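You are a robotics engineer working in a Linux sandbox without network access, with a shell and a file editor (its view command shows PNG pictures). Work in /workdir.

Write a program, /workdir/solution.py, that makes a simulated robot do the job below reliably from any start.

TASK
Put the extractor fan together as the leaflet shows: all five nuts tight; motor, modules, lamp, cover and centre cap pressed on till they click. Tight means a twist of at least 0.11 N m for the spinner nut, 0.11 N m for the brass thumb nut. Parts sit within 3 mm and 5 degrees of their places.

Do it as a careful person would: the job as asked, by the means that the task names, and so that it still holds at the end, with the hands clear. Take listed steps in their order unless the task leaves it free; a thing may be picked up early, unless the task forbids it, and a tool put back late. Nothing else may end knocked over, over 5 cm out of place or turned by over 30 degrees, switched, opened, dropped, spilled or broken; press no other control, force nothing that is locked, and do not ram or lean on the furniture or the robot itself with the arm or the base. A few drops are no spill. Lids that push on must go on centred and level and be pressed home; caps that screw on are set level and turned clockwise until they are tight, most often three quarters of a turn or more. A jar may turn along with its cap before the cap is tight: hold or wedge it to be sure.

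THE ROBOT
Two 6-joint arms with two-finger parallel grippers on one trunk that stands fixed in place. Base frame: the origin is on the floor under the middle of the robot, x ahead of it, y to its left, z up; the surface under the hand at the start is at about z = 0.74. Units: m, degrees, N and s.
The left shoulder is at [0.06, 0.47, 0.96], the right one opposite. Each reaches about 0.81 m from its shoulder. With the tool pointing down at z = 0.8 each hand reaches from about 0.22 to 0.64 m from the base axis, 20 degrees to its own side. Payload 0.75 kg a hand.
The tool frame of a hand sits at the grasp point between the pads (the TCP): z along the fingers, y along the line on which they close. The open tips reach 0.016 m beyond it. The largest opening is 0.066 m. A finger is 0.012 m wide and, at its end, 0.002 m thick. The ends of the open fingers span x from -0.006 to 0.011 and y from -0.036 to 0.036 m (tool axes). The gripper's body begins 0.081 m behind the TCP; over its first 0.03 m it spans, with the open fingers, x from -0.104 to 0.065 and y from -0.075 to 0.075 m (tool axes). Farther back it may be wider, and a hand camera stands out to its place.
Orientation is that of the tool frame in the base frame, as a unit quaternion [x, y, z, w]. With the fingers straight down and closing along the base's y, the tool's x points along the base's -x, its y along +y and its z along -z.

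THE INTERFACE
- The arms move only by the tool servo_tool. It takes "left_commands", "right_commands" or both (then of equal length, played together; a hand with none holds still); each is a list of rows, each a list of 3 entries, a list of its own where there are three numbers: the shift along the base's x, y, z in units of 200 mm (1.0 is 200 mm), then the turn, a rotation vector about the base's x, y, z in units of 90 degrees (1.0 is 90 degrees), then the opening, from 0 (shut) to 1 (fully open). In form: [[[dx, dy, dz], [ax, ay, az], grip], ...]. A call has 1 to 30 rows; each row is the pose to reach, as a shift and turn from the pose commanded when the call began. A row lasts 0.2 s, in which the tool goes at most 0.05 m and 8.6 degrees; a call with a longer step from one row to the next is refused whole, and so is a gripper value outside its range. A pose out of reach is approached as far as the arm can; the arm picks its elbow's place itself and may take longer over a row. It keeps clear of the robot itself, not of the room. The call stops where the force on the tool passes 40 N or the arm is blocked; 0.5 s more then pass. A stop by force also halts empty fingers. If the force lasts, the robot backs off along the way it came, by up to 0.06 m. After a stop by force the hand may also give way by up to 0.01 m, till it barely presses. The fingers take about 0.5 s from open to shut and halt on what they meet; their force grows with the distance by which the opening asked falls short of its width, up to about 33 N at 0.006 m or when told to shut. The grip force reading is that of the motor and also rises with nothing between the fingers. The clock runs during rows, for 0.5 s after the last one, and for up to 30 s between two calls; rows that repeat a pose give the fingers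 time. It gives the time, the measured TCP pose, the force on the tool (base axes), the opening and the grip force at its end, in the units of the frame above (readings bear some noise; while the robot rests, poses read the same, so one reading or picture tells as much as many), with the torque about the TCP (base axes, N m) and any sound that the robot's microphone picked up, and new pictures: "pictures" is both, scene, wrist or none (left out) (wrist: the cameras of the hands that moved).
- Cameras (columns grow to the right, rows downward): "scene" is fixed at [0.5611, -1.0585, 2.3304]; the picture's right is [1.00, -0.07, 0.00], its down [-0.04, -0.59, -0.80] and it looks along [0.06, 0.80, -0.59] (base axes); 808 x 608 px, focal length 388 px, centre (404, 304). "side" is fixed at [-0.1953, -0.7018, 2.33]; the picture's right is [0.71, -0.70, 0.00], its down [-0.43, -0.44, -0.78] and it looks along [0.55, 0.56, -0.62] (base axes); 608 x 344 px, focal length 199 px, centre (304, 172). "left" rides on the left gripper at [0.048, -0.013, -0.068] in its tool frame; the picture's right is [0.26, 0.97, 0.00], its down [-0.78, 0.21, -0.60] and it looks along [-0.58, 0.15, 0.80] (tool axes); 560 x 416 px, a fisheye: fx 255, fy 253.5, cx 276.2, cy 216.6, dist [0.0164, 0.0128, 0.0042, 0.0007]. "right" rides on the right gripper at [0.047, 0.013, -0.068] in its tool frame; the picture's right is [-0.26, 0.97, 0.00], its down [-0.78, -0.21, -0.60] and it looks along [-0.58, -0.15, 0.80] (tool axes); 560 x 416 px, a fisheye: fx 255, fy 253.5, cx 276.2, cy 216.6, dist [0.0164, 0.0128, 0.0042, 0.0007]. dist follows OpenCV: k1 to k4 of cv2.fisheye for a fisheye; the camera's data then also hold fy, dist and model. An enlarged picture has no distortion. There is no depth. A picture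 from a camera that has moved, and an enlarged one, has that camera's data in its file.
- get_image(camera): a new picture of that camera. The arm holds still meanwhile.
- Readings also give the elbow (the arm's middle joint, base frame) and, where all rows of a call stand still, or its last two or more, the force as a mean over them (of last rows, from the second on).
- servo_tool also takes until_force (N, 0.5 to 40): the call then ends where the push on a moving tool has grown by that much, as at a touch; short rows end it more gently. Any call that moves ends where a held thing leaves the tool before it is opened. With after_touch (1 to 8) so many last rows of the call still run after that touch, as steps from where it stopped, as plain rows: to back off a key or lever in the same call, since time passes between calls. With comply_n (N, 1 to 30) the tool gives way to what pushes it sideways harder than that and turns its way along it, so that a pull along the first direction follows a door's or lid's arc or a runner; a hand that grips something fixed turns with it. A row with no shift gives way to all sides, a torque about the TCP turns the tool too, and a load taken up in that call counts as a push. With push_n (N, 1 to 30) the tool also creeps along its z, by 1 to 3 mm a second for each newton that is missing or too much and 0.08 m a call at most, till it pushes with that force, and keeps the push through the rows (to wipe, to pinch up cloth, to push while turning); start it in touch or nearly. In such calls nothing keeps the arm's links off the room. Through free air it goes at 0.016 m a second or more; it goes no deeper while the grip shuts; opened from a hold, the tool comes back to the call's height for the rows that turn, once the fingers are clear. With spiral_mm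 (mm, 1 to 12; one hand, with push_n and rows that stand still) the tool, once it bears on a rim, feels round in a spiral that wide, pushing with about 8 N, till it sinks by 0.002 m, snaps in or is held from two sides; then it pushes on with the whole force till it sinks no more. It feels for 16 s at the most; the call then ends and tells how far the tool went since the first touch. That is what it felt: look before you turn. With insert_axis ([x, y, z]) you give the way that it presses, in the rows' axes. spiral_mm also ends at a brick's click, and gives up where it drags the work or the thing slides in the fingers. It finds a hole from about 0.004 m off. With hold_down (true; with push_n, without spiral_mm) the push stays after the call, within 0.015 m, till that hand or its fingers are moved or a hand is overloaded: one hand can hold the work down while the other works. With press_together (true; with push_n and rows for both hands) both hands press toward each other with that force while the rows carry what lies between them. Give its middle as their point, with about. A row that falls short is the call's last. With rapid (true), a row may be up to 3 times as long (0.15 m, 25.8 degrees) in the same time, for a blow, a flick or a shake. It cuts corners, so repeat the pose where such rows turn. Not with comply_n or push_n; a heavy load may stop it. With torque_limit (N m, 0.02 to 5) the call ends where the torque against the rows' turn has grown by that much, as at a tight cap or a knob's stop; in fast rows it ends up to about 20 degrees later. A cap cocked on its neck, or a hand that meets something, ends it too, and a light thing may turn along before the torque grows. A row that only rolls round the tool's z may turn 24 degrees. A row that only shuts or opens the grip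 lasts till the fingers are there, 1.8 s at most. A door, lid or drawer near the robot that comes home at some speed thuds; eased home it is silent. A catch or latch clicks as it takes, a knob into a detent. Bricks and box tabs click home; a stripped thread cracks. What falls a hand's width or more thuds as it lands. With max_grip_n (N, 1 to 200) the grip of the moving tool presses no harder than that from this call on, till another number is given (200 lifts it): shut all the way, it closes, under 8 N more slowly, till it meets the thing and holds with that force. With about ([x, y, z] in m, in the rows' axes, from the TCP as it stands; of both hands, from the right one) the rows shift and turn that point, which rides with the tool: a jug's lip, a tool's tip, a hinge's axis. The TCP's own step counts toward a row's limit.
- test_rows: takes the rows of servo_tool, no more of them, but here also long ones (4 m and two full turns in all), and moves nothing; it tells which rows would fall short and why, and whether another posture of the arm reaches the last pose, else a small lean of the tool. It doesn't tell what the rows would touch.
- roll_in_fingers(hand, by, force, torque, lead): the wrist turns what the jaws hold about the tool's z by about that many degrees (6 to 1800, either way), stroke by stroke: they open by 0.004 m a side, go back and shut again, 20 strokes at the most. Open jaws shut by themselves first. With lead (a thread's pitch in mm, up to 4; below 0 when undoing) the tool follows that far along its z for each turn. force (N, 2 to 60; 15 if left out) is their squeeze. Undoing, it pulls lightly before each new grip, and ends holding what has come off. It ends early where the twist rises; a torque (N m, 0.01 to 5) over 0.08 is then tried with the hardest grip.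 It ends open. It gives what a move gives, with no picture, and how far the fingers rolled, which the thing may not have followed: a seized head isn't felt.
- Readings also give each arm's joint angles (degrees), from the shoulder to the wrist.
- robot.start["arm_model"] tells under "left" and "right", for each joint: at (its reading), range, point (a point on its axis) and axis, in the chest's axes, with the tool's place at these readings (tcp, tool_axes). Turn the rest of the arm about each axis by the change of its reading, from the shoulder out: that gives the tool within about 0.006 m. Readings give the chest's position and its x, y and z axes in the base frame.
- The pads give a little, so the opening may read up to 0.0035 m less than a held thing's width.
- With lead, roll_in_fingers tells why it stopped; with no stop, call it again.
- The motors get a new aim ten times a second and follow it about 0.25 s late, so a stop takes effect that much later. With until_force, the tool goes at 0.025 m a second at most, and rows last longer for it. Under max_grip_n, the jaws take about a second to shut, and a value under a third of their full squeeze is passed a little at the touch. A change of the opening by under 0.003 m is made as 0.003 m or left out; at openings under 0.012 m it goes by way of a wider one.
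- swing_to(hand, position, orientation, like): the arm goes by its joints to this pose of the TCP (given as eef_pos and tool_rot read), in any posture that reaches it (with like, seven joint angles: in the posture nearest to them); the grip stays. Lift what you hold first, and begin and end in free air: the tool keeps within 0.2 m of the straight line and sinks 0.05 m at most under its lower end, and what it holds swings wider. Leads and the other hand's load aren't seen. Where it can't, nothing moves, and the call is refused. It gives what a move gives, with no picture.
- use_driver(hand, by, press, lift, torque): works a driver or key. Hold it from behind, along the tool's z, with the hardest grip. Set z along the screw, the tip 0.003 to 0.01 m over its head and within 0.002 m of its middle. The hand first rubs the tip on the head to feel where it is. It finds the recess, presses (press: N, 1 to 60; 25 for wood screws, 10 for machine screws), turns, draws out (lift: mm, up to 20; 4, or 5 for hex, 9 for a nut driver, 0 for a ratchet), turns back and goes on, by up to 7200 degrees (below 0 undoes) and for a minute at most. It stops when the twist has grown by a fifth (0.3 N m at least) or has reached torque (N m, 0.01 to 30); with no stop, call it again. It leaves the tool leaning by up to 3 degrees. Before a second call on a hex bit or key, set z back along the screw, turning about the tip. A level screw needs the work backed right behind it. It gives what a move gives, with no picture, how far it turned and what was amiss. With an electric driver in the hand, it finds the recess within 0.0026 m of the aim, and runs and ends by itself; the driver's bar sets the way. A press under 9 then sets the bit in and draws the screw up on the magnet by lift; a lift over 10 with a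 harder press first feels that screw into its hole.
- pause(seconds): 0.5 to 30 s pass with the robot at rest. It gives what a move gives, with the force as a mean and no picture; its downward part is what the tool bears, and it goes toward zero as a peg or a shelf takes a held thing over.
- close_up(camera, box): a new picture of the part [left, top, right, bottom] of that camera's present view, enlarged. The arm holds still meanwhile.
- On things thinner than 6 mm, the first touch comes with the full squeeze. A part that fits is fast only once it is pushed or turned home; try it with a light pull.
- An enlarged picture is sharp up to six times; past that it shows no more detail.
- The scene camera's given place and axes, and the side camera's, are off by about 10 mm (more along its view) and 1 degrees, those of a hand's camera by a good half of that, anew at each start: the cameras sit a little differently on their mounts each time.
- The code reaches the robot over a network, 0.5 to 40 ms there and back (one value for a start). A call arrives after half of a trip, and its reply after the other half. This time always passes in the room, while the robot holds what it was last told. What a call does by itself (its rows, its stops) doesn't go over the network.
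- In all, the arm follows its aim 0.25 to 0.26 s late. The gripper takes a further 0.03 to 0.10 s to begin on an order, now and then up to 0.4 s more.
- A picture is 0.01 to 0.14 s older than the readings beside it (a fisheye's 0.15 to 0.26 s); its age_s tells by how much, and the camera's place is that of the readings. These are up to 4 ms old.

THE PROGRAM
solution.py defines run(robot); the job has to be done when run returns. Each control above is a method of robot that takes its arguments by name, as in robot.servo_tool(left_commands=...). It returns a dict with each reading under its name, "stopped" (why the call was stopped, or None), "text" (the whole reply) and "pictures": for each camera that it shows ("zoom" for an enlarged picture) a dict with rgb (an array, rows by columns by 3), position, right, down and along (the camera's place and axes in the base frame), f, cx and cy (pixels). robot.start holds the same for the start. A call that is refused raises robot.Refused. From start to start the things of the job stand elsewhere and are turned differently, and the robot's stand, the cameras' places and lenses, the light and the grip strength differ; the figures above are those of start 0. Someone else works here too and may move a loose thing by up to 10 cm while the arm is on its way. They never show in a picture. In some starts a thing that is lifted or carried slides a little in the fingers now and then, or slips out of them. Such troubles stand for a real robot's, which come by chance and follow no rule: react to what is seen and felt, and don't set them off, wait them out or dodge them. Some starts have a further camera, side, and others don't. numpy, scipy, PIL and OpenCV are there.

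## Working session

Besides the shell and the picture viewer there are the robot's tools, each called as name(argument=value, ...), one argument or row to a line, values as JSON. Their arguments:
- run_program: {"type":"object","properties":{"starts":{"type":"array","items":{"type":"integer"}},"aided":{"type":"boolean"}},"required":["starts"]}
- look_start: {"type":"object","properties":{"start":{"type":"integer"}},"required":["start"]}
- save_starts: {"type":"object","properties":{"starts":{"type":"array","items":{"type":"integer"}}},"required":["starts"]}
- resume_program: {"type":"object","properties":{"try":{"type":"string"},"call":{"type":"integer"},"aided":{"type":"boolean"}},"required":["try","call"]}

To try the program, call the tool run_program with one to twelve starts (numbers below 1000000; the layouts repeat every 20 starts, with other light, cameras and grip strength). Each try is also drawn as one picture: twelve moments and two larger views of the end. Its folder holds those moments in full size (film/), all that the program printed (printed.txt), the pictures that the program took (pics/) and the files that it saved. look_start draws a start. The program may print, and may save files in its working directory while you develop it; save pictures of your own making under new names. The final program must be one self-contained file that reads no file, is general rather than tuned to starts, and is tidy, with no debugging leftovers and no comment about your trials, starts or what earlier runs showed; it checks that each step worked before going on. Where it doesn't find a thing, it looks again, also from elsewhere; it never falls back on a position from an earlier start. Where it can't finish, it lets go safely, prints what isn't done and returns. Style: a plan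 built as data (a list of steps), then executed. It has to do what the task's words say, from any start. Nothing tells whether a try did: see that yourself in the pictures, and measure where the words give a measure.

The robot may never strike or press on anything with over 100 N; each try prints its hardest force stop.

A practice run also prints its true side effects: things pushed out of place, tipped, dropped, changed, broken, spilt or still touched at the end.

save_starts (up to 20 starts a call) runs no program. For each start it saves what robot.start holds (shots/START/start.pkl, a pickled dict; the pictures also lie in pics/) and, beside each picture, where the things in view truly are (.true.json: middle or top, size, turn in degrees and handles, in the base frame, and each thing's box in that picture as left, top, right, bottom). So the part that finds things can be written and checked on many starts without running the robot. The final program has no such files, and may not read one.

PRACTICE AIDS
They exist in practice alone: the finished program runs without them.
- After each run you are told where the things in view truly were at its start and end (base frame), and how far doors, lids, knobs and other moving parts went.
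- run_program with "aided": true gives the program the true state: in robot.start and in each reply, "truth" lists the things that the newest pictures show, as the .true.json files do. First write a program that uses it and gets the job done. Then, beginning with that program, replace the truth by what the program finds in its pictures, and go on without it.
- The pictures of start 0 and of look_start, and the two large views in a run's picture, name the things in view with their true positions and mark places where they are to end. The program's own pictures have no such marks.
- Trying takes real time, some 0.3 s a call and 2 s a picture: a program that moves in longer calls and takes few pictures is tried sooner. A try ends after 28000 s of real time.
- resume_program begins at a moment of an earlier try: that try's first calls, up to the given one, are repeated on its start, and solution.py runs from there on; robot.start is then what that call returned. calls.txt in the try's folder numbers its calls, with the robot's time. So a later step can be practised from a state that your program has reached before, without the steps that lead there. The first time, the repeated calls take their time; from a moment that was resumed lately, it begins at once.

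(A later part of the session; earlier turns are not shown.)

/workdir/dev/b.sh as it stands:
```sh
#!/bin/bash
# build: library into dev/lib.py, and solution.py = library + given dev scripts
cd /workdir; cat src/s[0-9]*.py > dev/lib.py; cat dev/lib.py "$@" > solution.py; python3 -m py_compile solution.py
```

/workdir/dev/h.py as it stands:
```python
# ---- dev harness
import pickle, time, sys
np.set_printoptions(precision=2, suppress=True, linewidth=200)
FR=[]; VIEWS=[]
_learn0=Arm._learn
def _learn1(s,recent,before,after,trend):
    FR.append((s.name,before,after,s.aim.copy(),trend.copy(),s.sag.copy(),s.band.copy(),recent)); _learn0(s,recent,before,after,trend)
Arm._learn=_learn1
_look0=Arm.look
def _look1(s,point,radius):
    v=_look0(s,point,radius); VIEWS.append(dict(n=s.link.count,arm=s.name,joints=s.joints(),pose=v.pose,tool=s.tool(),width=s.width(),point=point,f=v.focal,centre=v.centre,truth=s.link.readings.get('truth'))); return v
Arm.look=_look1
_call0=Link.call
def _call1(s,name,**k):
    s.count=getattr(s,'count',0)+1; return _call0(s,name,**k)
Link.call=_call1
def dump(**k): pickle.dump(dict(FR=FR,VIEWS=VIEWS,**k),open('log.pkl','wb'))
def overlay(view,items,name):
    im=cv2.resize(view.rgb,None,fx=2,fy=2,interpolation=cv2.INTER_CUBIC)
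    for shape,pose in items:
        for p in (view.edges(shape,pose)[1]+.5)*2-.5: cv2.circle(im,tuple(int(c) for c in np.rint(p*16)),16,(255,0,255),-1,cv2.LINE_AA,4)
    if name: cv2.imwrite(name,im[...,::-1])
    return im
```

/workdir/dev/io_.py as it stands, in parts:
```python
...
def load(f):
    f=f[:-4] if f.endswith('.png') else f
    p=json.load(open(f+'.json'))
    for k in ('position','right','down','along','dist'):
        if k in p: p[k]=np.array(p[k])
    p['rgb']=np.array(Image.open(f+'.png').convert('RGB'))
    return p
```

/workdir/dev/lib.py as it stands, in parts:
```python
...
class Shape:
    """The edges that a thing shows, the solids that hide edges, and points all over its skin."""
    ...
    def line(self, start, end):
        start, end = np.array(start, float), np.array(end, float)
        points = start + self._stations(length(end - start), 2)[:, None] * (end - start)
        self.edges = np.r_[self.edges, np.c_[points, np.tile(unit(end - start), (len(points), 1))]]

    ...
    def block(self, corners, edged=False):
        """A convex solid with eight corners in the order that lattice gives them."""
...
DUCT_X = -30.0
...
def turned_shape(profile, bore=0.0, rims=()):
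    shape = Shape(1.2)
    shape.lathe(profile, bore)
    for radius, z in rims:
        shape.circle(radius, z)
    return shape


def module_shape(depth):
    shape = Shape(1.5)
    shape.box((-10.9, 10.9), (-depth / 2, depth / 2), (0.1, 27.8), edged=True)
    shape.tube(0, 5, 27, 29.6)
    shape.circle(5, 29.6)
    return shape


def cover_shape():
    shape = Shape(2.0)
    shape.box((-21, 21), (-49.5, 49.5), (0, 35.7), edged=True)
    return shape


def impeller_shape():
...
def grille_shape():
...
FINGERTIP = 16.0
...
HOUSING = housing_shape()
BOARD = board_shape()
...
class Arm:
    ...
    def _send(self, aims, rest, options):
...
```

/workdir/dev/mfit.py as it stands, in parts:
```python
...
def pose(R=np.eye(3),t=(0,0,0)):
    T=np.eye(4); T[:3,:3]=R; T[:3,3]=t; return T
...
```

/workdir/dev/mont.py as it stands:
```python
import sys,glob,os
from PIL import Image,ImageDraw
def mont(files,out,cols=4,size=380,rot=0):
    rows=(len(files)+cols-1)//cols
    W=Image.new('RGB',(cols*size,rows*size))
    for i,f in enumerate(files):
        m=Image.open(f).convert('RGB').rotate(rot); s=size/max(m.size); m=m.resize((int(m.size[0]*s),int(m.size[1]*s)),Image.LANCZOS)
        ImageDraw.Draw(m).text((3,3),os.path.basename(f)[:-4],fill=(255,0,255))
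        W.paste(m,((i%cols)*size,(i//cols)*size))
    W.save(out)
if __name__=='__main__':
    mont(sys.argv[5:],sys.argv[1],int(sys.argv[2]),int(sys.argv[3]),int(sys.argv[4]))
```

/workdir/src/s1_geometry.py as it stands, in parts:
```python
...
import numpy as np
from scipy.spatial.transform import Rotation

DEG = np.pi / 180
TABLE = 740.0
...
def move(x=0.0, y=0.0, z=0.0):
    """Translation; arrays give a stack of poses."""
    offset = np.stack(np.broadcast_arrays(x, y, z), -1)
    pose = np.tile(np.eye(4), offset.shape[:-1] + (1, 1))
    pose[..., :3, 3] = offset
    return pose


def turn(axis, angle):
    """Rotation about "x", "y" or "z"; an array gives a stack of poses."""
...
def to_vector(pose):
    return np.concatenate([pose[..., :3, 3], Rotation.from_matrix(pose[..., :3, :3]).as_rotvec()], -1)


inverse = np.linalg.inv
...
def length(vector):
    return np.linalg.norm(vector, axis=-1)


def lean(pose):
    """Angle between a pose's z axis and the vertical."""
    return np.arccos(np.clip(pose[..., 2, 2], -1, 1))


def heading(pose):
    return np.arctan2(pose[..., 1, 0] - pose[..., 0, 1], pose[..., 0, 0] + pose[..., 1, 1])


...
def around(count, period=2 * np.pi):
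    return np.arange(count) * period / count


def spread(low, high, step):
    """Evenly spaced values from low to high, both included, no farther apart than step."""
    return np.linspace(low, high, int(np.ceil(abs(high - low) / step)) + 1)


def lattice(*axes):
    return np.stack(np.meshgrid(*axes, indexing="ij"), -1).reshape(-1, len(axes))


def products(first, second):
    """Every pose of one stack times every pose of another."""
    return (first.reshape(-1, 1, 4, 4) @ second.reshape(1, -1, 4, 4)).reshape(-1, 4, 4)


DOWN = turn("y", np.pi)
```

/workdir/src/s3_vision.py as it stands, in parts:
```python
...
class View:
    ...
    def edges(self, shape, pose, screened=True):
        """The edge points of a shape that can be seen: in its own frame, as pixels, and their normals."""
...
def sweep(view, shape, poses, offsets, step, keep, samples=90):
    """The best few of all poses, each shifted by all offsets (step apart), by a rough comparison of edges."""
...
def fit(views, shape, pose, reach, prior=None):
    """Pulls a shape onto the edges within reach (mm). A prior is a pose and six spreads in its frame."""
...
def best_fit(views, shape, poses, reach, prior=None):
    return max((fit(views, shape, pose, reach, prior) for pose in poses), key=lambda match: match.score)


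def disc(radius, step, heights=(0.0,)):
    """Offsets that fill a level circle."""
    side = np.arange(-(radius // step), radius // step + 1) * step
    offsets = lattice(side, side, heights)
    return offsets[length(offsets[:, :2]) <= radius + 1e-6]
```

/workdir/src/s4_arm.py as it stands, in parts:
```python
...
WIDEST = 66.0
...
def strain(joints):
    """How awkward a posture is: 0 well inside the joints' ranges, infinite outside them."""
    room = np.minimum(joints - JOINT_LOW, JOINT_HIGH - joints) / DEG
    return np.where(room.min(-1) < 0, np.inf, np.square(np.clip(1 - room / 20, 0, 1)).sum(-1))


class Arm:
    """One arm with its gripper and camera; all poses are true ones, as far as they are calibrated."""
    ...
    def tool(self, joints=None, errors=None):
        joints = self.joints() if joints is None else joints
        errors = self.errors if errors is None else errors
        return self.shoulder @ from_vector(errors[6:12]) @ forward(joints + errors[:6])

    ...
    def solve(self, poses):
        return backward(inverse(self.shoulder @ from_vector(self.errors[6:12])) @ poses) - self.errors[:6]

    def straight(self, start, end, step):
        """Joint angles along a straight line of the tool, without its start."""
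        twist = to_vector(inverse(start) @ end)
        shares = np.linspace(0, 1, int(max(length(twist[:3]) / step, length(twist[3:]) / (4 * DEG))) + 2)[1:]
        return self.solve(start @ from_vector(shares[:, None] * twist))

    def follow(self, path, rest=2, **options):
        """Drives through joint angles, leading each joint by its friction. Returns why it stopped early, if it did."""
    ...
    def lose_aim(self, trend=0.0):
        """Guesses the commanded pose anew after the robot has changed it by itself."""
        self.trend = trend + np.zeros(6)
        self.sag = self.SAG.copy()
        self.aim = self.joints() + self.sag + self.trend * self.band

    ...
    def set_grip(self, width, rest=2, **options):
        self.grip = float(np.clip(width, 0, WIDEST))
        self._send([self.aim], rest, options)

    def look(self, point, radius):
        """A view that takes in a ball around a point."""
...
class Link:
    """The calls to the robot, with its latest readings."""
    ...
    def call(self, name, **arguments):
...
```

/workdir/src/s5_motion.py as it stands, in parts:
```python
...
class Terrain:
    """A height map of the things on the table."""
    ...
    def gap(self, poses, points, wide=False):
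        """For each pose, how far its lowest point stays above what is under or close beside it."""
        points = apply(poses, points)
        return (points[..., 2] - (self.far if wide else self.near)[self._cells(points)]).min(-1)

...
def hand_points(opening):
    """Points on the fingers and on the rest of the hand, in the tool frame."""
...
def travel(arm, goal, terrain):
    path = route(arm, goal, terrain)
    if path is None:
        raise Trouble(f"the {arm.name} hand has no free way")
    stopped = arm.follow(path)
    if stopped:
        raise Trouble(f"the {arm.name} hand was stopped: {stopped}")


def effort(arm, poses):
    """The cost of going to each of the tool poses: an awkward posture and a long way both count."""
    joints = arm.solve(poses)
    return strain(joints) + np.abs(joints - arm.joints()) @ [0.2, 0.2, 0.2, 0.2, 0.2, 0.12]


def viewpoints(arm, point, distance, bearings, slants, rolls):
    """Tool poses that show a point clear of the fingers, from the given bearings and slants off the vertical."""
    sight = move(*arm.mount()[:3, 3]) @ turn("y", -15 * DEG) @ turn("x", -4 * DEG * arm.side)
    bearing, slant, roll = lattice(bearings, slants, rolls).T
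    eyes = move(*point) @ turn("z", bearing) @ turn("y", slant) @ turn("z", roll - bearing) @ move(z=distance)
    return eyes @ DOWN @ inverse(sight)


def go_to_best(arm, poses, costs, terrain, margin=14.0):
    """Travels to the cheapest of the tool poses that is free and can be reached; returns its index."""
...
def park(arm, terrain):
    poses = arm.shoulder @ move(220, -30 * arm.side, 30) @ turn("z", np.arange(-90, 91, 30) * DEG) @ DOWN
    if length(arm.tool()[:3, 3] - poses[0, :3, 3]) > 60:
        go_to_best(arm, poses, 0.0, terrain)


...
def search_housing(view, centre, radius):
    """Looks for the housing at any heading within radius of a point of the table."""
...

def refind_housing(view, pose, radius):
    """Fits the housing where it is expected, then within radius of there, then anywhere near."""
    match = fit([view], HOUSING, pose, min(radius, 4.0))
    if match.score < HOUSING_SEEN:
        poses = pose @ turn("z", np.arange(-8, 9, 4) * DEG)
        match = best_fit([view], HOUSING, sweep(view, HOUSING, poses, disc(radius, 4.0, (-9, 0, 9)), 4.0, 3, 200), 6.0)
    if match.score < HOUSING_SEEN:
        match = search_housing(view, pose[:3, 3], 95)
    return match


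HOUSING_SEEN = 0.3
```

```bash
cd /workdir/src; cat > s2b_kinds.py <<'E'
@dataclass(eq=False)
class Kind:
    """One sort of part. Its frame has z up and the origin under its middle when it is the right way up."""
    name: str
    shape: Shape
    symmetry: int       # how many headings look alike; 0 for a round part
    widths: tuple       # across x and across y, where the fingers may hold it
    tips: float         # height of the fingertips on it

    def __post_init__(self):
        skin = self.shape.skin
        self.height = skin[:, 2].max()
        self.radius = length(skin[:, :2]).max()
        self.hull = skin[np.unique(np.round(skin / max(3, self.radius / 8)), axis=0, return_index=True)[1]]
        self.spins = turn("z", around(self.symmetry or 24))

    def middle(self, pose):
        return (pose @ move(z=min(self.height, 30) / 2))[..., :3, 3]


MOTOR = Kind("motor", turned_shape([(20, 1.5), (20, 16), (20, 24), (20, 28.5), (18.5, 30), (6, 30), (6, 31), (3, 31),
                                    (3, 62), (2, 63)]), 0, (40, 40), 15)
IMPELLER = Kind("impeller", impeller_shape(), 5, (34, 34), 14.5)
SPINNER = Kind("spinner nut", turned_shape([(12, 0.3), (12, 10.8), (10, 14.8), (6.3, 17.2)]), 0, (24, 24), 2.5)
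LAMP = Kind("lamp", turned_shape([(7, 0.3), (7, 12), (7, 22), (5, 24)]), 0, (14, 14), 11)
SENSOR = Kind("humidity sensor", module_shape(21.8), 4, (22, 22), 13)
TIMER = Kind("timer", module_shape(33.8), 2, (22, 34), 13)
COVER = Kind("terminal cover", cover_shape(), 2, (42, None), 20)
GRILLE = Kind("grille", grille_shape(), 4, (36, 36), 9)
NUT = Kind("thumb nut", turned_shape([(10, 0.55), (10, 11.45), (9.45, 12)], 2.95, [(2.95, 12), (4, 0)]), 0, (20, 20), 2.5)
CAP = Kind("centre cap", turned_shape([(14, 0), (14, 5.4), (21, 5.6), (21, 12), (19, 14)]), 0, (42, 42), 4)


E
cat > s6_hands.py <<'E'
# ----------------------------------------------------------------------------------- handling

@dataclass(eq=False)
class Part:
    kind: Kind
    pose: np.ndarray = None     # where it was last seen
    seat: np.ndarray = None     # its pose in the housing's frame once it is in place


@dataclass
class Grasps:
    """Ways to hold a kind of part: tool poses in its frame, with width, pitch off its axis and height above the best."""
    poses: np.ndarray
    widths: np.ndarray
    pitches: np.ndarray
    lifts: np.ndarray


PAD = move(z=FINGERTIP - 3)


@lru_cache(maxsize=None)
def grasps_of(kind):
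    if kind in (SENSOR, TIMER, COVER):
        sides = [(90 * DEG + k * np.pi / 2, kind.widths[k % 2]) for k in range(4) if kind.widths[k % 2]]
    else:
        sides = [(angle, kind.widths[0]) for angle in around(20)]
    side, pitch, lift = lattice(np.arange(len(sides)), np.array([-44, -36, -28, -20, -10, 0, 10, 20, 28, 36, 44]) * DEG, [0, 3]).T
    azimuth, width = np.array(sides)[side.astype(int)].T
    pad = inverse(PAD @ move(x=np.where(pitch == 0, 0, 2.5)))
    return Grasps(move(z=kind.tips + 3 + lift) @ turn("z", azimuth) @ turn("y", pitch) @ DOWN @ pad, width, pitch, lift)


def hand_costs(arm, poses, openings, terrain, least=0.8):
    """How awkward it is to put the open hand at each pose; infinite where it cannot go or would touch something."""
    costs = strain(arm.solve(poses))
    for way_in in (poses @ move(z=-STANDOFF), move(z=70) @ poses):
        costs += 0.3 * strain(arm.solve(way_in))
    openings = np.minimum(np.broadcast_to(openings, costs.shape), WIDEST)
    for opening in np.unique(openings):
        some = np.flatnonzero(np.isfinite(costs) & (openings == opening))
        for batch in np.array_split(some, len(some) // 400 + 1):
            fingers, body = hand_points(round(opening))
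            tight, loose = terrain.gap(poses[batch], fingers), terrain.gap(poses[batch], body, True)
            costs[batch] += np.where((tight < least) | (loose < 3), np.inf, np.clip(1 - loose / 20, 0, 1))
            costs[batch] += np.clip(-terrain.gap(poses[batch], fingers, True) / 10, 0, 0.6)
    return costs


STANDOFF = 38.0
LEAST_TRAVEL = np.array([0.4, 0.5, 0.5, 0.5, 0.6, 0.8]) * DEG


def miss(arm, goal, tip):
    """Shift and turn, in the base's axes, that a point of the hand lacks from where a tool pose would put it."""
    now, wanted = arm.tool() @ tip, goal @ tip
    return np.r_[wanted[:3, 3] - now[:3, 3], to_vector(wanted @ inverse(now))[3:]]


def settle(arm, goal, tip, sideways, upright, tries=5):
    """Corrects the hand till a point of it is within the given distances of its place. Returns the distance sideways."""
    weights = np.array([1, 1, sideways / upright, 25, 25, 25])
    for _ in range(tries):
        error = miss(arm, goal, tip)
        if length(error[:2]) < sideways and abs(error[2]) < upright and length(error[3:]) < 1.0 * DEG:
            break
        joints = arm.joints()
        here, moved = arm.tool(joints) @ tip, arm.tool(joints + 1e-5 * np.eye(6)) @ tip
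        jacobian = np.c_[moved[:, :3, 3] - here[:3, 3], to_vector(moved @ inverse(here))[:, 3:]].T / 1e-5
        both_ways = weights[:, None] * np.c_[jacobian, -jacobian]
        reversal = np.r_[1 - arm.trend, 1 + arm.trend] / 2 * np.tile(length(both_ways.T[:6]), 2)
        parts, _ = nnls(np.r_[both_ways, np.diag(0.6 * reversal + 3)], np.r_[weights * error, np.zeros(12)])
        arm.follow([joints + 0.8 * (parts[:6] - parts[6:])], rest=1)
    return length(miss(arm, goal, tip)[:2])


def glide(arm, goal, step=12.0, **options):
    """Moves the hand along a straight line."""
    return arm.follow(arm.straight(arm.tool(), goal, step), **options)


E
sed -i 's/^from scipy.spatial.transform import Rotation/from scipy.optimize import nnls\nfrom scipy.spatial.transform import Rotation/' s1_geometry.py
python3 - <<'E'
s=open('s4_arm.py').read()
s=s.replace('''        if stopped:
            self.lose_aim(np.sign(after - before))
''','''        if stopped:
            self.aim, self.sag, self.trend = after, self.SAG.copy(), np.zeros(6)
''')
open('s4_arm.py','w').write(s)
s=open('s5_motion.py').read()
a=s.index('def refind_housing'); s=s[:a]+'''def refind_housing(view, pose, radius):
    """Fits the housing where it is expected, then within radius of there, then anywhere near."""
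    match = fit([view], HOUSING, pose, 4.0)
    if match.score < HOUSING_SEEN:
        poses = pose @ turn("z", np.arange(-6, 7, 2) * DEG)
        match = best_fit([view], HOUSING, sweep(view, HOUSING, poses, disc(radius, 2.5, (-6, 0, 6)), 2.5, 4, 200), 5.0)
    if match.score < HOUSING_SEEN:
        match = max(match, search_housing(view, pose[:3, 3], 95), key=lambda found: found.score)
    return jiggle([view], HOUSING, match, 3.5, HOUSING_SEEN)


HOUSING_SEEN = 0.5


'''
open('s5_motion.py','w').write(s)
s=open('s3_vision.py').read()
s=s.replace('''def disc(''','''def jiggle(views, shape, match, distance, enough, prior=None):
    """Shakes a poor match out of a fit to the wrong edges."""
    for offset in np.r_[np.eye(3), -np.eye(3)] * distance:
        if match.score < enough:
            match = max(match, fit(views, shape, move(*offset) @ match.pose, distance, prior), key=lambda m: m.score)
    return match


def disc(''')
open('s3_vision.py','w').write(s)
E
cd ..; sed -i 's#cat src/s\[0-9\]\*.py#cat $(ls src/s*.py | LC_ALL=C sort)#' dev/b.sh; git -C /workdir init -q 2>/dev/null; mv src/s2b_kinds.py src/s2_parts.py; ls src | LC_ALL=C sort
cat > dev/x.py <<'E'
# ---- experiment helpers (start 0)
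import json
NAMES={'fan motor':MOTOR,'impeller':IMPELLER,'spinner nut':SPINNER,'pilot lamp':LAMP,'humidity sensor':SENSOR,'timer module':TIMER,'terminal cover':COVER,'fan grille':GRILLE,'brass thumb nut':NUT,'brass centre cap':CAP}
class W: pass
def setup(robot):
    w=W(); w.link=Link(robot) if 'arm_model' in robot.start and 'left' in robot.start.get('pictures',{}) and robot.start['clock']<.1 else None
    if w.link is None:
        w=pickle.load(open(STATE,'rb')); w.link.robot=robot; w.link.readings.update({k:v for k,v in robot.start.items() if k!='pictures'})
        for p in w.parts: p.kind=[k for k in NAMES.values() if k.name==p.kind][0]
        return w
    w.arms=[Arm(w.link,n) for n in('left','right')]; S=pickle.load(open('/workdir/runs/011_start0/log.pkl','rb'))['S']
    for a in w.arms: a.errors=S[a.name][0]
    w.H=S['left'][1]; w.parts=[]; w.boards=[]; w.off=move(*w.H[:2,3])@turn('z',-.5*DEG)@move(-442,27)
    return w
def save(w,name):
    r=w.link.robot; w.link.robot=None; ks=[p.kind for p in w.parts]
    for p in w.parts: p.kind=p.kind.name
    pickle.dump(w,open(name+'.pkl','wb')); w.link.robot=r
    for p,k in zip(w.parts,ks): p.kind=k
    print('SAVED',name,'call',w.link.count)
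WALL=Shape(4.0); WALL.block(np.r_[lattice([630,820],[-160,270],[0]),lattice([722,728],[-160,270],[265])])
def terrain(w,skip=None):
    return Terrain([(WALL,move(z=TABLE))]+[(HOUSING,w.H)]*(skip!='H')+[(BOARD,b) for b in w.boards]+[(p.kind.shape,p.pose if p.seat is None else w.H@p.seat) for p in w.parts if p is not skip])
def say(arm,tag):
    r=arm.link.readings; extra={k:v for k,v in r.items() if not k.startswith(('left_','right_','chest','arm_m','pict','text','truth','clock')) and v}
    for k in extra: del r[k]
    print('  ',tag,'F',r[arm.name+'_wrist_force'],'w',round(arm.width(),1),extra)
def tr(w,name):
    r=w.link.call('get_image',camera='scene'); T={t['name']:t for t in r['truth']}
    for t in r['truth']:
        if t['name'] in name or t['name']=='fan housing': print('   truth',t['name'],t['centre'],t['yaw'],t.get('tilt'))
def close_look(w,arm,p):
    c=p.kind.middle(p.pose); home=np.arctan2(*(arm.shoulder[:3,3]-c)[1::-1]); vs=[]
    for db in(-50,50):
        P=viewpoints(arm,c,130+p.kind.radius,[home+db*DEG],np.arange(20,45,5)*DEG,around(12)); go_to_best(arm,P,0.,terrain(w)); v=arm.look(c,p.kind.radius+25); vs.append(v)
        if len(vs)==1:
            tl=[np.eye(4)]+[turn('z',a)@turn('x',t*DEG)@turn('z',-a) for a in around(8) for t in(12,25)]
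            m=best_fit(vs,p.kind.shape,sweep(v,p.kind.shape,move(*p.pose[:3,3])@np.array(tl)@move(*-p.pose[:3,3])@p.pose,disc(14,1.2,(-4,0)),1.2,4),3.)
    m=fit(vs,p.kind.shape,m.pose,3.); p.pose=m.pose; print(p.kind.name,'seen %.2f'%m.score,m.pose[:3,3],'lean %.1f'%(lean(m.pose)/DEG))
def grab(w,arm,goal,width,T):
    arm.grip=min(WIDEST,width+13); travel(arm,goal@move(z=-STANDOFF),T); glide(arm,goal@move(z=-6)); settle(arm,goal,PAD,1.0,1.0); e=miss(arm,goal,PAD)
    arm.set_grip(0,rest=4); say(arm,'grip miss %s'%e[:3])
def pick(w,arm,p,seat,pitch=0):
    g=grasps_of(p.kind); ok=np.flatnonzero((abs(g.pitches)<=pitch*DEG+1e-6)&(g.lifts==0)); T=terrain(w,p)
    c=hand_costs(arm,p.pose@g.poses[ok],g.widths[ok]+13,T)+abs(g.pitches[ok])*2
    spins=p.kind.spins if p.kind is not IMPELLER else MOTOR.spins
    G=products(w.H@seat@spins,g.poses[ok]); c2=hand_costs(arm,G,np.tile(g.widths[ok],len(spins))+8,T).reshape(len(spins),-1)
    c=c+c2.min(0)+effort(arm,p.pose@g.poses[ok]); i=c.argmin(); print('  cost %.2f pitch %.0f'%(c[i],g.pitches[ok[i]]/DEG)); assert np.isfinite(c[i])
    grab(w,arm,p.pose@g.poses[ok[i]],g.widths[ok[i]],terrain(w)); held=inverse(arm.tool())@p.pose; held[1,3]=0 if abs(held[1,2])<.2 else held[1,3]; arm.load=(p,held)
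    return spins[c2[:,i].argmin()]
def hover(w,arm,p,seat,entry,off=(0,0)):
    held=arm.load[1]; T=terrain(w,p); travel(arm,move(z=entry+12)@w.H@seat@inverse(held),T)
    t=arm.tool(); v=arm.look((t@held)[:3,3]+[0,0,0],max(55,p.kind.radius+15))
    prior=(t@held,[2,2,2,.05,.05,.05]); m=best_fit([v],p.kind.shape,sweep(v,p.kind.shape,[t@held],lattice(*[spread(-4,4,1.)]*3),1.,1)+[t@held],2.5,prior)
    v.screens+=[(p.kind.shape,m.pose)]+[(q.kind.shape,w.H@q.seat) for q in w.parts if q.seat is not None]
    h=refind_housing(v,w.H,8); d=to_vector(inverse(w.H)@h.pose); dh=to_vector(inverse(held)@inverse(t)@m.pose)
    print('  hover part %.2f'%m.score,dh[:3],dh[3:]/DEG,'housing %.2f'%h.score,d[:3],d[3:]/DEG); v.screens=v.screens[:1]
    overlay(v,[(p.kind.shape,m.pose),(HOUSING,h.pose)],'hover_%s.png'%p.kind.name.split()[-1])
    held=inverse(t)@m.pose; arm.load=(p,held); w.H=h.pose; S=w.H@seat
    if p.kind.symmetry in(0,5): S=S@turn('z',heading(inverse(S)@m.pose))
    goal=move(*off)@S@inverse(held); glide(arm,move(z=entry+5)@goal,4); settle(arm,move(z=entry+2)@goal,held,.4,1.5,6); rel(w,arm,seat,'aligned'); return goal
def rel(w,arm,seat,tag):
    d=inverse(w.H@seat)@arm.tool()@arm.load[1]; say(arm,'%s %s lean %.1f'%(tag,d[:3,3],lean(d)/DEG))
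def still(arm,n=3,**k):
    r=arm.link.call('servo_tool',**{arm.name+'_commands':[[[0,0,0],[0,0,0],arm.grip/WIDEST]]*n},**k); return r
def release(w,arm,p,seat):
    arm.set_grip(arm.width()+12); arm.load=None; p.seat=seat; glide(arm,move(z=45)@arm.tool())
def check(w,arm,p):
    v=arm.look((w.H@p.seat)[:3,3]+[0,0,10],max(55,p.kind.radius+10)); base=v.screens[:]; others=[(q.kind.shape,w.H@q.seat) for q in w.parts if q.seat is not None]
    v.screens=base+others; h=refind_housing(v,w.H,8); w.H=h.pose; v.screens=base+[(HOUSING,w.H)]*(p.kind not in(MOTOR,LAMP,SENSOR,TIMER,COVER,NUT,GRILLE))
    S=w.H@p.seat; m=best_fit([v],p.kind.shape,sweep(v,p.kind.shape,S@turn('z',around(12,72*DEG) if p.kind is IMPELLER else [0]),disc(1,1,np.arange(-5,12)),1.,2),2.5); d=inverse(w.H)@m.pose
    print('  check %.2f %.2f'%(h.score,m.score),d[:3,3],'lean %.1f'%(lean(d)/DEG)); overlay(v,[(p.kind.shape,m.pose)],'check_%s.png'%p.kind.name.split()[-1])
def part(w,kind,k=0): return [p for p in w.parts if p.kind is kind][k]
E
cat > dev/e10.py <<'E'
def run(robot):
    w=setup(robot); L,R=w.arms; seen=set()
    for f in('scene','side','left','right'):
      J=json.load(open('/workdir/shots/0/pics/000_%s.true.json'%f))
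      for t in J if isinstance(J,list) else J['things']:
        key=(t['name'],tuple(t['centre']))
        if key in seen: continue
        seen.add(key); P=w.off@move(*1000*np.array(t['centre']))@turn('z',t['yaw']*DEG)
        if t['name'] in NAMES: k=NAMES[t['name']]; w.parts.append(Part(k,P@move(z=-k.height/2)))
        elif 'board' in t['name']: P[2,3]=TABLE; w.boards.append(P)
    print(len(w.parts),len(w.boards)); T=terrain(w); park(L,T); park(R,T)
    G=move(21.65,0,49)@products(turn('z',np.array([90,-90])*DEG),turn('y',np.array([-20,-10,0,10,20])*DEG))@DOWN@inverse(PAD)
    goal=move(345,0,TABLE)@turn('z',-62*DEG)@move(30,0); c=hand_costs(R,w.H@G,20,Terrain([]))+hand_costs(R,goal@G,20,Terrain([]))+lean(DOWN@G); G=G[c.argmin()]
    grab(w,R,w.H@G,7,T); glide(R,move(z=20)@R.tool()); R.follow(np.linspace(R.joints(),R.solve(move(z=20)@goal@G),16)); glide(R,move(z=-2)@goal@G,5); R.set_grip(22); glide(R,move(z=50)@R.tool()); R.set_grip(66)
    v=R.look(goal[:3,3],110); m=refind_housing(v,goal,15); w.H=m.pose; print('H %.2f'%m.score,w.H[:3,3],heading(w.H)/DEG); park(R,terrain(w))
    p=part(w,MOTOR); seat=move(DUCT_X,0,10); close_look(w,L,p); seat=seat@pick(w,L,p,seat); goal=hover(w,L,p,seat,9.7); save(w,'motor_hover')
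    glide(L,goal,3); rel(w,L,seat,'down'); r=still(L,5,push_n=25); print(r['text']); rel(w,L,seat,'pushed'); tr(w,['fan motor'])
    L.lose_aim(L.trend); save(w,'motor_in')
E
python3 -c "
import json;print(str(json.load(open('/workdir/shots/0/pics/000_scene.true.json')))[:400])"; dev/b.sh dev/h.py dev/x.py dev/e10.py
```

```text
s1_geometry.py
s2_models.py
s2_parts.py
s3_vision.py
s4_arm.py
s5_motion.py
s6_hands.py
{'time_s': 0.0, 'things': [{'name': 'fan housing', 'centre': [0.442, -0.027, 0.779], 'size': [0.216, 0.16, 0.079], 'yaw': -2.0, 'tilt': 0, 'foot_top_z': [0.74, 0.819], 'box': [336, 433, 386, 472]}, {'name': 'impeller', 'centre': [0.349, 0.444, 0.761], 'size': [0.085, 0.089, 0.024], 'yaw': 164.0, 'tilt': 0, 'foot_top_z': [0.749, 0.773], 'box': [341, 371, 356, 383]}, {'name': 'fan grille', 'centre':
```

run_program(
  starts=[0],
  aided=true,
)

```text
start 0: the program crashed; ended at 68 s after 36 calls; force stops 0; side effects: xf motor is still touched; picture: runs/014_start0/film.png
truly, at the start (base frame, m): fan housing middle [0.442, -0.027, 0.779], turned -2.0 degrees; impeller middle [0.349, 0.444, 0.761], turned 164.0 degrees; fan grille middle [0.486, 0.338, 0.761], turned 177.0 degrees; fan motor middle [0.321, 0.216, 0.78], turned -125.0 degrees; spinner nut middle [0.534, 0.189, 0.758], turned 126.0 degrees; timer module middle [0.4, -0.192, 0.764], turned 178.0 degrees; humidity sensor middle [0.322, -0.421, 0.764], turned -19.0 degrees; pilot lamp middle [0.528, -0.367, 0.761], turned 161.0 degrees; terminal cover middle [0.381, -0.351, 0.767], turned -99.0 degrees; brass thumb nut middle [0.354, 0.291, 0.755], turned 48.0 degrees; brass thumb nut middle [0.468, 0.169, 0.75], turned 173.0 degrees; brass thumb nut middle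 [0.531, -0.23, 0.755], turned 30.0 degrees; brass thumb nut middle [0.577, -0.34, 0.755], turned -90.0 degrees; brass centre cap middle [0.303, -0.175, 0.752], turned 33.0 degrees; fan fittings board middle [0.433, -0.327, 0.744], turned -93.0 degrees; fan parts board middle [0.435, 0.319, 0.744], turned -93.0 degrees
truly, at the end (base frame, m): fan housing middle [0.372, -0.021, 0.779], turned -58.0 degrees; impeller middle [0.349, 0.444, 0.761], turned 164.0 degrees; fan grille middle [0.486, 0.338, 0.761], turned 177.0 degrees; fan motor middle [0.359, 0.003, 0.796], turned 92.0 degrees; spinner nut middle [0.534, 0.189, 0.758], turned 126.0 degrees; timer module middle [0.4, -0.192, 0.764], turned 178.0 degrees; humidity sensor middle [0.322, -0.421, 0.764], turned -19.0 degrees; pilot lamp middle [0.528, -0.367, 0.761], turned 161.0 degrees; terminal cover middle [0.381, -0.351, 0.767], turned -99.0 degrees; brass thumb nut middle [0.354, 0.291, 0.755], turned 48.0 degrees; brass thumb nut middle [0.468, 0.169, 0.75], turned 173.0 degrees; brass thumb nut middle [0.531, -0.23, 0.755], turned 30.0 degrees; brass thumb nut middle [0.577, -0.34, 0.755], turned -90.0 degrees; brass centre cap middle [0.303, -0.175, 0.752], turned 33.0 degrees; fan fittings board middle [0.433, -0.327, 0.744], turned -93.0 degrees; fan parts board middle [0.435, 0.319, 0.744], turned -93.0 degrees
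13 2
   grip miss [-3.85 -0.18 -1.54] F [-0.9, -1.4, -0.3] w 3.2 {"left joints allow a turn about the tool's z of": [240.0, -100.0], "right joints allow a turn about the tool's z of": [230.0, -120.0]}
H 0.64 [361.06 -25.05 740.28] -57.82603167872274
motor seen 0.23 [312.37 206.61 741.74] lean 3.5
  cost 1.08 pitch 0
   grip miss [ 0.31  0.39 -0.83] F [-2.4, 2.2, 4.3] w 39.4 {"right joints allow a turn about the tool's z of": [130.0, -210.0], "left joints allow a turn about the tool's z of": [200.0, -150.0]}
  hover part 0.33 [-2.32  2.38  3.73] [-1.75  1.89  0.  ] housing 0.47 [ 0.44  0.97 -0.2 ] [0.11 0.04 1.15]
   aligned [-2.49  1.62 11.41] lean 1.0 F [2.4, -2.1, 1.6] w 39.4 {"left joints allow a turn about the tool's z of": [70.0, -270.0]}
Traceback (most recent call last):
  File "solution.py", line 1110, in run
    p=part(w,MOTOR); seat=move(DUCT_X,0,10); close_look(w,L,p); seat=seat@pick(w,L,p,seat); goal=hover(w,L,p,seat,9.7); save(w,'motor_hover')
                                                                                                                        ~~~~^^^^^^^^^^^^^^^^^
  File "solution.py", line 1039, in save
    pickle.dump(w,open(name+'.pkl','wb')); w.link.robot=r
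    ~~~~~~~~~~~^^^^^^^^^^^^^^^^^^^^^^^^^^
_pickle.PicklingError: Can't pickle <class '<run_path>.W'>: import of module '<run_path>' failed
```

```bash
cd /workdir; rm -f pics/a.png; python3 dev/mont.py pics/a.png 3 560 0 $(ls runs/014_start0/pics/*zoom.png | sed -n '2,3p') runs/014_start0/hover_motor.png; cat runs/014_start0/calls.txt | cut -c1-150 | tail -14
python3 - <<'E'
import json
for t in json.load(open('/workdir/shots/0/pics/000_scene.true.json'))['things']: print(t['name'],t['size'],t['foot_top_z'],t['tilt'])
E
```

```text
23 46.3 s servo_tool
24 47.8 s servo_tool
25 48.7 s servo_tool
26 50.4 s servo_tool
27 54.4 s servo_tool
28 58.3 s servo_tool
29 58.4 s close_up
30 62.3 s servo_tool
31 63.2 s servo_tool
32 64.1 s servo_tool
33 65.0 s servo_tool
34 65.9 s servo_tool
35 66.8 s servo_tool
36 67.7 s servo_tool
fan housing [0.216, 0.16, 0.079] [0.74, 0.819] 0
impeller [0.085, 0.089, 0.024] [0.749, 0.773] 0
fan grille [0.134, 0.134, 0.024] [0.749, 0.773] 0
fan motor [0.04, 0.04, 0.063] [0.749, 0.812] 0
spinner nut [0.024, 0.024, 0.018] [0.749, 0.767] 0
timer module [0.022, 0.034, 0.03] [0.749, 0.778] 0
humidity sensor [0.022, 0.022, 0.03] [0.749, 0.778] 0
pilot lamp [0.014, 0.014, 0.024] [0.749, 0.773] 0
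terminal cover [0.042, 0.099, 0.036] [0.749, 0.785] 0
brass thumb nut [0.02, 0.019, 0.012] [0.749, 0.761] 0
brass thumb nut [0.02, 0.019, 0.012] [0.737, 0.762] 90
brass thumb nut [0.02, 0.019, 0.012] [0.749, 0.761] 0
brass thumb nut [0.02, 0.019, 0.012] [0.749, 0.761] 0
brass centre cap [0.042, 0.042, 0.014] [0.734, 0.77] 23
fan fittings board [0.27, 0.3, 0.009] [0.74, 0.749] 0
fan parts board [0.27, 0.3, 0.009] [0.74, 0.749] 0
```

View /workdir/pics/a.png

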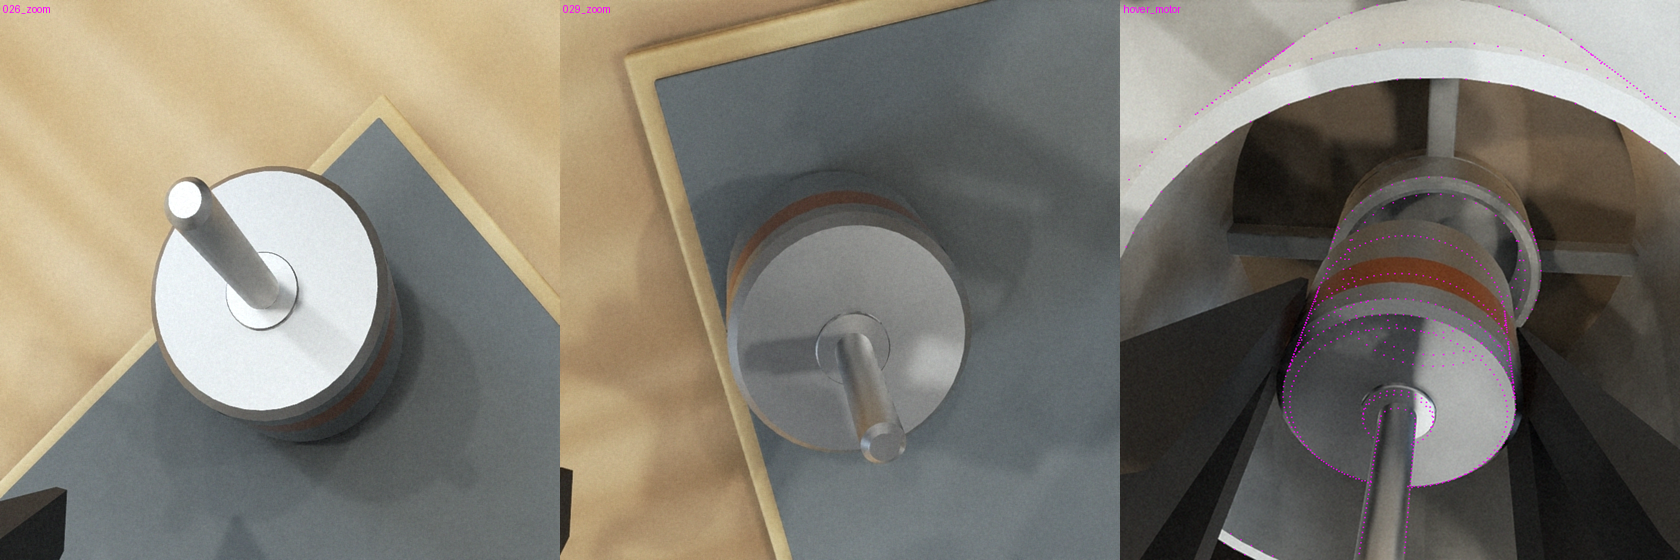

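```bash
cd /workdir; cat > dev/e11.py <<'E'
def run(robot):
    link=Link(robot); arm=Arm(link,'left'); T=Terrain([]); park(Arm(link,'right'),T)
    def raw(dq,rest,n=1):
        b=arm.joints(); arm._send(list(np.linspace(arm.aim,arm.aim+np.array(dq)*DEG,n+1)[1:]),rest,{}); return (arm.joints()-b)/DEG
    travel(arm,move(350,20,900)@turn('z',-1.)@DOWN,T); s=np.array([1,1,1,1,-1,1.])
    for rest in(0,2,8):
        print('rest',rest,raw(3*s,rest,3),*[raw(0*s,0) for k in range(3)]); s=-s
    for step in(.15,.15):
        X=np.array([raw(step*s,1) for k in range(22)]); print((X*s*100).round().astype(int).T); s=-s
E
dev/b.sh dev/h.py dev/e11.py
```

```text
(no output)
```

run_program(
  starts=[0],
  aided=true,
)

```text
start 0: the program ran to its end; ended at 58 s after 58 calls; force stops 0; side effects: none; picture: runs/015_start0/film.png
truly, at the start (base frame, m): fan housing middle [0.442, -0.027, 0.779], turned -2.0 degrees; impeller middle [0.349, 0.444, 0.761], turned 164.0 degrees; fan grille middle [0.486, 0.338, 0.761], turned 177.0 degrees; fan motor middle [0.321, 0.216, 0.78], turned -125.0 degrees; spinner nut middle [0.534, 0.189, 0.758], turned 126.0 degrees; timer module middle [0.4, -0.192, 0.764], turned 178.0 degrees; humidity sensor middle [0.322, -0.421, 0.764], turned -19.0 degrees; pilot lamp middle [0.528, -0.367, 0.761], turned 161.0 degrees; terminal cover middle [0.381, -0.351, 0.767], turned -99.0 degrees; brass thumb nut middle [0.354, 0.291, 0.755], turned 48.0 degrees; brass thumb nut middle [0.468, 0.169, 0.75], turned 173.0 degrees; brass thumb nut middle [0.531, -0.23, 0.755], turned 30.0 degrees; brass thumb nut middle [0.577, -0.34, 0.755], turned -90.0 degrees; brass centre cap middle [0.303, -0.175, 0.752], turned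 33.0 degrees; fan fittings board middle [0.433, -0.327, 0.744], turned -93.0 degrees; fan parts board middle [0.435, 0.319, 0.744], turned -93.0 degrees
truly, at the end (base frame, m): fan housing middle [0.442, -0.027, 0.779], turned -2.0 degrees; impeller middle [0.349, 0.444, 0.761], turned 164.0 degrees; fan grille middle [0.486, 0.338, 0.761], turned 177.0 degrees; fan motor middle [0.321, 0.216, 0.78], turned -125.0 degrees; spinner nut middle [0.534, 0.189, 0.758], turned 126.0 degrees; timer module middle [0.4, -0.192, 0.764], turned 178.0 degrees; humidity sensor middle [0.322, -0.421, 0.764], turned -19.0 degrees; pilot lamp middle [0.528, -0.367, 0.761], turned 161.0 degrees; terminal cover middle [0.381, -0.351, 0.767], turned -99.0 degrees; brass thumb nut middle [0.354, 0.291, 0.755], turned 48.0 degrees; brass thumb nut middle [0.468, 0.169, 0.75], turned 173.0 degrees; brass thumb nut middle [0.531, -0.23, 0.755], turned 30.0 degrees; brass thumb nut middle [0.577, -0.34, 0.755], turned -90.0 degrees; brass centre cap middle [0.303, -0.175, 0.752], turned 33.0 degrees; fan parts board middle [0.435, 0.319, 0.744], turned -93.0 degrees; fan fittings board middle [0.433, -0.327, 0.744], turned -93.0 degrees
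rest 0 [ 3.15  2.75  3.45  2.81 -3.54  3.41] [ 0.06  0.07  0.11 -0.04 -0.08  0.07] [ 0.   -0.03  0.11  0.   -0.09 -0.  ] [ 0.01 -0.    0.05  0.   -0.04  0.  ]
rest 2 [-2.85 -0.   -3.44 -2.68  3.45 -3.07] [-0.02  0.04 -0.15 -0.    0.11 -0.02] [-0.04 -0.04  0.02  0.05 -0.07 -0.05] [ 0.    0.01 -0.1   0.    0.09  0.  ]
rest 8 [ 2.83  0.41  2.51  2.49 -2.87  2.71] [ 0.   -0.03  0.12  0.   -0.09  0.  ] [ 0.01 -0.    0.05  0.   -0.04  0.  ] [-0.03  0.1  -0.12  0.05  0.17 -0.04]
[[ -2  14   9  18  23  23   4  28  15   2  12  12  28  15   9  24   1  17  19  21  12  23]
 [ -1   7  -7  -3   6  -4  -3   1   5   5  -1   1  -5   7   1  20  -2  22  10   7  35  14]
 [ -2 -13  11  -5 -13  14   6  41   2  -3  23  16  19   2  15  -7  43   5  14  25   7   8]
 [  5  -5  17   6   1   1  37   2  13  59  -4  27   2   1  11   1  59  11   1   6  10  43]
 [  7   9  10 -23  -6  62  -1  42   3 -14  37  17  15  10  11 -12  50  -3  23  16  11  27]
 [ -3   0  20   1  23  21  -5  16  47  14   3  -5  28  14   6  18  28  15  19  10   9  14]]
[[ 11  12  14   4  25   4  25  15   7  22   2  26   9  25  22   7  21  11  20   9  25   0]
 [ -5 -10  -6   1 -10  12  -5  -6  -4   7  -7   4   2  -3   0  24   0  13  14  46   6  37]
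 [ -8  14  25   4  11 -20  45   9   6  13  27  41  15  12  19   0  11   8  28   0   8   1]
 [ -4   7  37  15  -4  26   2  11  27   0  42   6  38   1   7  16  11  22  23   7   2  33]
 [  3  39  38 -15  17  -9  66  -2   1  20  25  30  12   9  30   4   6  11  33 -20  14  -3]
 [ 11  11  -4  10  15  -2  24   7  42  -4   8   9  41  19  25   2   2   5  28  22  24  -9]]
```

```bash
cd /workdir; cat > dev/e11.py <<'E'
def run(robot):
    link=Link(robot); arm=Arm(link,'left'); T=Terrain([]); park(Arm(link,'right'),T); LOG=[]
    def raw(dq,rest,n=1):
        arm._send(list(np.linspace(arm.aim,arm.aim+np.array(dq)*DEG,n+1)[1:]),rest,{}); LOG.append((arm.aim.copy(),arm.joints(),dict(link.readings)))
    travel(arm,move(350,20,900)@turn('z',-1.)@DOWN,T); s=np.array([1,1,1,1,-1,1.]); raw(4*s,2,3)
    for k in range(16): raw(.15*s,1)
    for k in range(8): raw(0*s,1)
    for j in range(6):
        for k in range(12): raw(.1*s*np.eye(6)[j],1)
    pickle.dump(LOG,open('log.pkl','wb'))
E
dev/b.sh dev/h.py dev/e11.py
```

```text
(no output)
```

run_program(
  starts=[0],
  aided=true,
)

```text
start 0: the program ran to its end; ended at 95 s after 99 calls; force stops 0; side effects: none; picture: runs/016_start0/film.png
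truly, at the start (base frame, m): fan housing middle [0.442, -0.027, 0.779], turned -2.0 degrees; impeller middle [0.349, 0.444, 0.761], turned 164.0 degrees; fan grille middle [0.486, 0.338, 0.761], turned 177.0 degrees; fan motor middle [0.321, 0.216, 0.78], turned -125.0 degrees; spinner nut middle [0.534, 0.189, 0.758], turned 126.0 degrees; timer module middle [0.4, -0.192, 0.764], turned 178.0 degrees; humidity sensor middle [0.322, -0.421, 0.764], turned -19.0 degrees; pilot lamp middle [0.528, -0.367, 0.761], turned 161.0 degrees; terminal cover middle [0.381, -0.351, 0.767], turned -99.0 degrees; brass thumb nut middle [0.354, 0.291, 0.755], turned 48.0 degrees; brass thumb nut middle [0.468, 0.169, 0.75], turned 173.0 degrees; brass thumb nut middle [0.531, -0.23, 0.755], turned 30.0 degrees; brass thumb nut middle [0.577, -0.34, 0.755], turned -90.0 degrees; brass centre cap middle [0.303, -0.175, 0.752], turned 33.0 degrees; fan fittings board middle [0.433, -0.327, 0.744], turned -93.0 degrees; fan parts board middle [0.435, 0.319, 0.744], turned -93.0 degrees
truly, at the end (base frame, m): fan housing middle [0.442, -0.027, 0.779], turned -2.0 degrees; impeller middle [0.349, 0.444, 0.761], turned 164.0 degrees; fan grille middle [0.486, 0.338, 0.761], turned 177.0 degrees; fan motor middle [0.321, 0.216, 0.78], turned -125.0 degrees; spinner nut middle [0.534, 0.189, 0.758], turned 126.0 degrees; timer module middle [0.4, -0.192, 0.764], turned 178.0 degrees; humidity sensor middle [0.322, -0.421, 0.764], turned -19.0 degrees; pilot lamp middle [0.528, -0.367, 0.761], turned 161.0 degrees; terminal cover middle [0.381, -0.351, 0.767], turned -99.0 degrees; brass thumb nut middle [0.354, 0.291, 0.755], turned 48.0 degrees; brass thumb nut middle [0.468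, 0.169, 0.75], turned 173.0 degrees; brass thumb nut middle [0.531, -0.23, 0.755], turned 30.0 degrees; brass thumb nut middle [0.577, -0.34, 0.755], turned -90.0 degrees; brass centre cap middle [0.303, -0.175, 0.752], turned 33.0 degrees; fan parts board middle [0.435, 0.319, 0.744], turned -93.0 degrees; fan fittings board middle [0.433, -0.327, 0.744], turned -93.0 degrees
```

```bash
cd /workdir; python3 - <<'E'
import pickle,numpy as np
np.set_printoptions(precision=2,suppress=True,linewidth=220)
L=pickle.load(open('runs/016_start0/log.pkl','rb'))
print(L[0][2]['left_tool_rot'],L[0][2]['left_eef_pos'],L[0][2]['left_joint angles'],L[0][2]['chest position'])
s=np.array([1,1,1,1,-1,1.]); aim=np.degrees([l[0] for l in L]);q=np.degrees([l[1] for l in L]);r=np.array([l[2]['left_joint angles'] for l in L])[:,[0,1,3,4,5,6]]*[-1,1,1,1,1,-1]
if np.corrcoef(r[:,3],q[:,3])[0,1]<0: r[:,3]*=-1
f=lambda X:' '.join('%3d'%round(x*100) for x in X)
for j in range(6): print('J',j,'lead(ik)  ',f((aim-q)[:25,j]*s[j])); print('    lead(read)',f((aim-r)[:25,j]*s[j]))
for j in range(6):
    sl=slice(24+12*j,37+12*j); print('only',j,'read',f((r[sl,j]-r[sl,j][0])*s[j]),'| others range',np.ptp(r[sl],axis=0))
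print('ik-read std',(q-r).std(0)); print('chest',np.std([l[2]['chest position'] for l in L],0)*1000)
E
```

```text
[0.488, 0.871, 0.043, -0.02] [0.3851, 0.062, 0.8384] [52.8, 44.2, 0.0, 64.6, -3.7, 75.4, -4.6] [0.0002, 0.0001, 0.9601]
J 0 lead(ik)   -17 -22 -26 -10  -5 -10  -5 -14   3  -7  -6 -13 -19  -3  -6  -7  -4  -1  -2  -3  -3  -2  -2  -3  -4
    lead(read) -22 -17 -22  -7  -2  -7 -12 -17  -2  -7 -12 -17 -12  -7 -12  -7  -2  -2  -2  -2  -2  -2  -2  -2 -12
J 1 lead(ik)   100  46  65  61  64  70  76  88  79  40  58  58  52  61  68  72  80  77  76  76  76  64  65  67  68
    lead(read)  84  39  44  49  54  49  64  79  74  29  44  39  44  49  64  59  64  64  64  64  54  54  54  54  54
J 2 lead(ik)   -161 -140 -140 -123 -114 -115 -141 -174 -155 -152 -144 -136 -104 -132 -128 -129 -171 -173 -176 -173 -177 -160 -164 -173 -176
    lead(read) -145 -130 -115 -100 -95 -90 -125 -160 -155 -140 -125 -120 -105 -110 -115 -120 -155 -155 -155 -155 -155 -155 -155 -155 -155
J 3 lead(ik)    28  42  62  44  36  49  17  44  20  42  51  36  59  43  49  40  32  20  20  20  20  14  14  14  14
    lead(read)  30  45  60  45  30  45  30  35  20  35  50  45  50  35  50  35  20  20  20  20  20  20  20  20  20
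J 4 lead(ik)   -50 -12 -24 -12  -5 -18 -36 -67 -44 -14 -14 -24   6 -30 -20 -24 -57 -58 -60 -58 -62 -42 -44 -51 -54
    lead(read) -40 -15 -10   5  10  -5 -30 -55 -40  -5   0 -15   0 -15 -20 -25 -50 -50 -50 -50 -50 -50 -50 -50 -50
J 5 lead(ik)   -22 -25 -24  -4  10   7   3 -21   9  -2   3   7   9  -3  -1   9  -1  -9   0  -1  -1   1   1   1   1
    lead(read) -23 -28 -23  -8   7  12 -13 -18  -3  -8  -3  -8   7  -8 -13   2  -3 -13 -13 -13 -13 -13 -13 -13 -13
only 0 read   0   0   0  10  30  40  40  40  60  80  90 110 110 | others range [1.1 0.2 0.1 0.  0.2 0.2]
only 1 read   0   0   0  10  40  40  40  50  50  90  90  90 100 | others range [0.1 1.  0.1 0.  0.5 0.2]
only 2 read   0   0  10  20  10  10   0   0  10  40  40  50  50 | others range [0.  0.5 0.5 0.  0.8 0. ]
only 3 read   0   0   0   0  20  20  20  60  60  80  80  80  80 | others range [0.  0.2 0.2 0.8 0.8 0.1]
only 4 read   0   0   0   0 -10  30  30  30  60  60  60  60  80 | others range [0.1 0.1 0.2 0.3 0.9 0. ]
only 5 read   0   0   0  20  20  20  20  20  60  60  60  70  90 | others range [0.  0.  0.3 0.  0.6 0.9]
ik-read std [0.04 0.05 0.09 0.05 0.08 0.06]
chest [0. 0. 0.]
```

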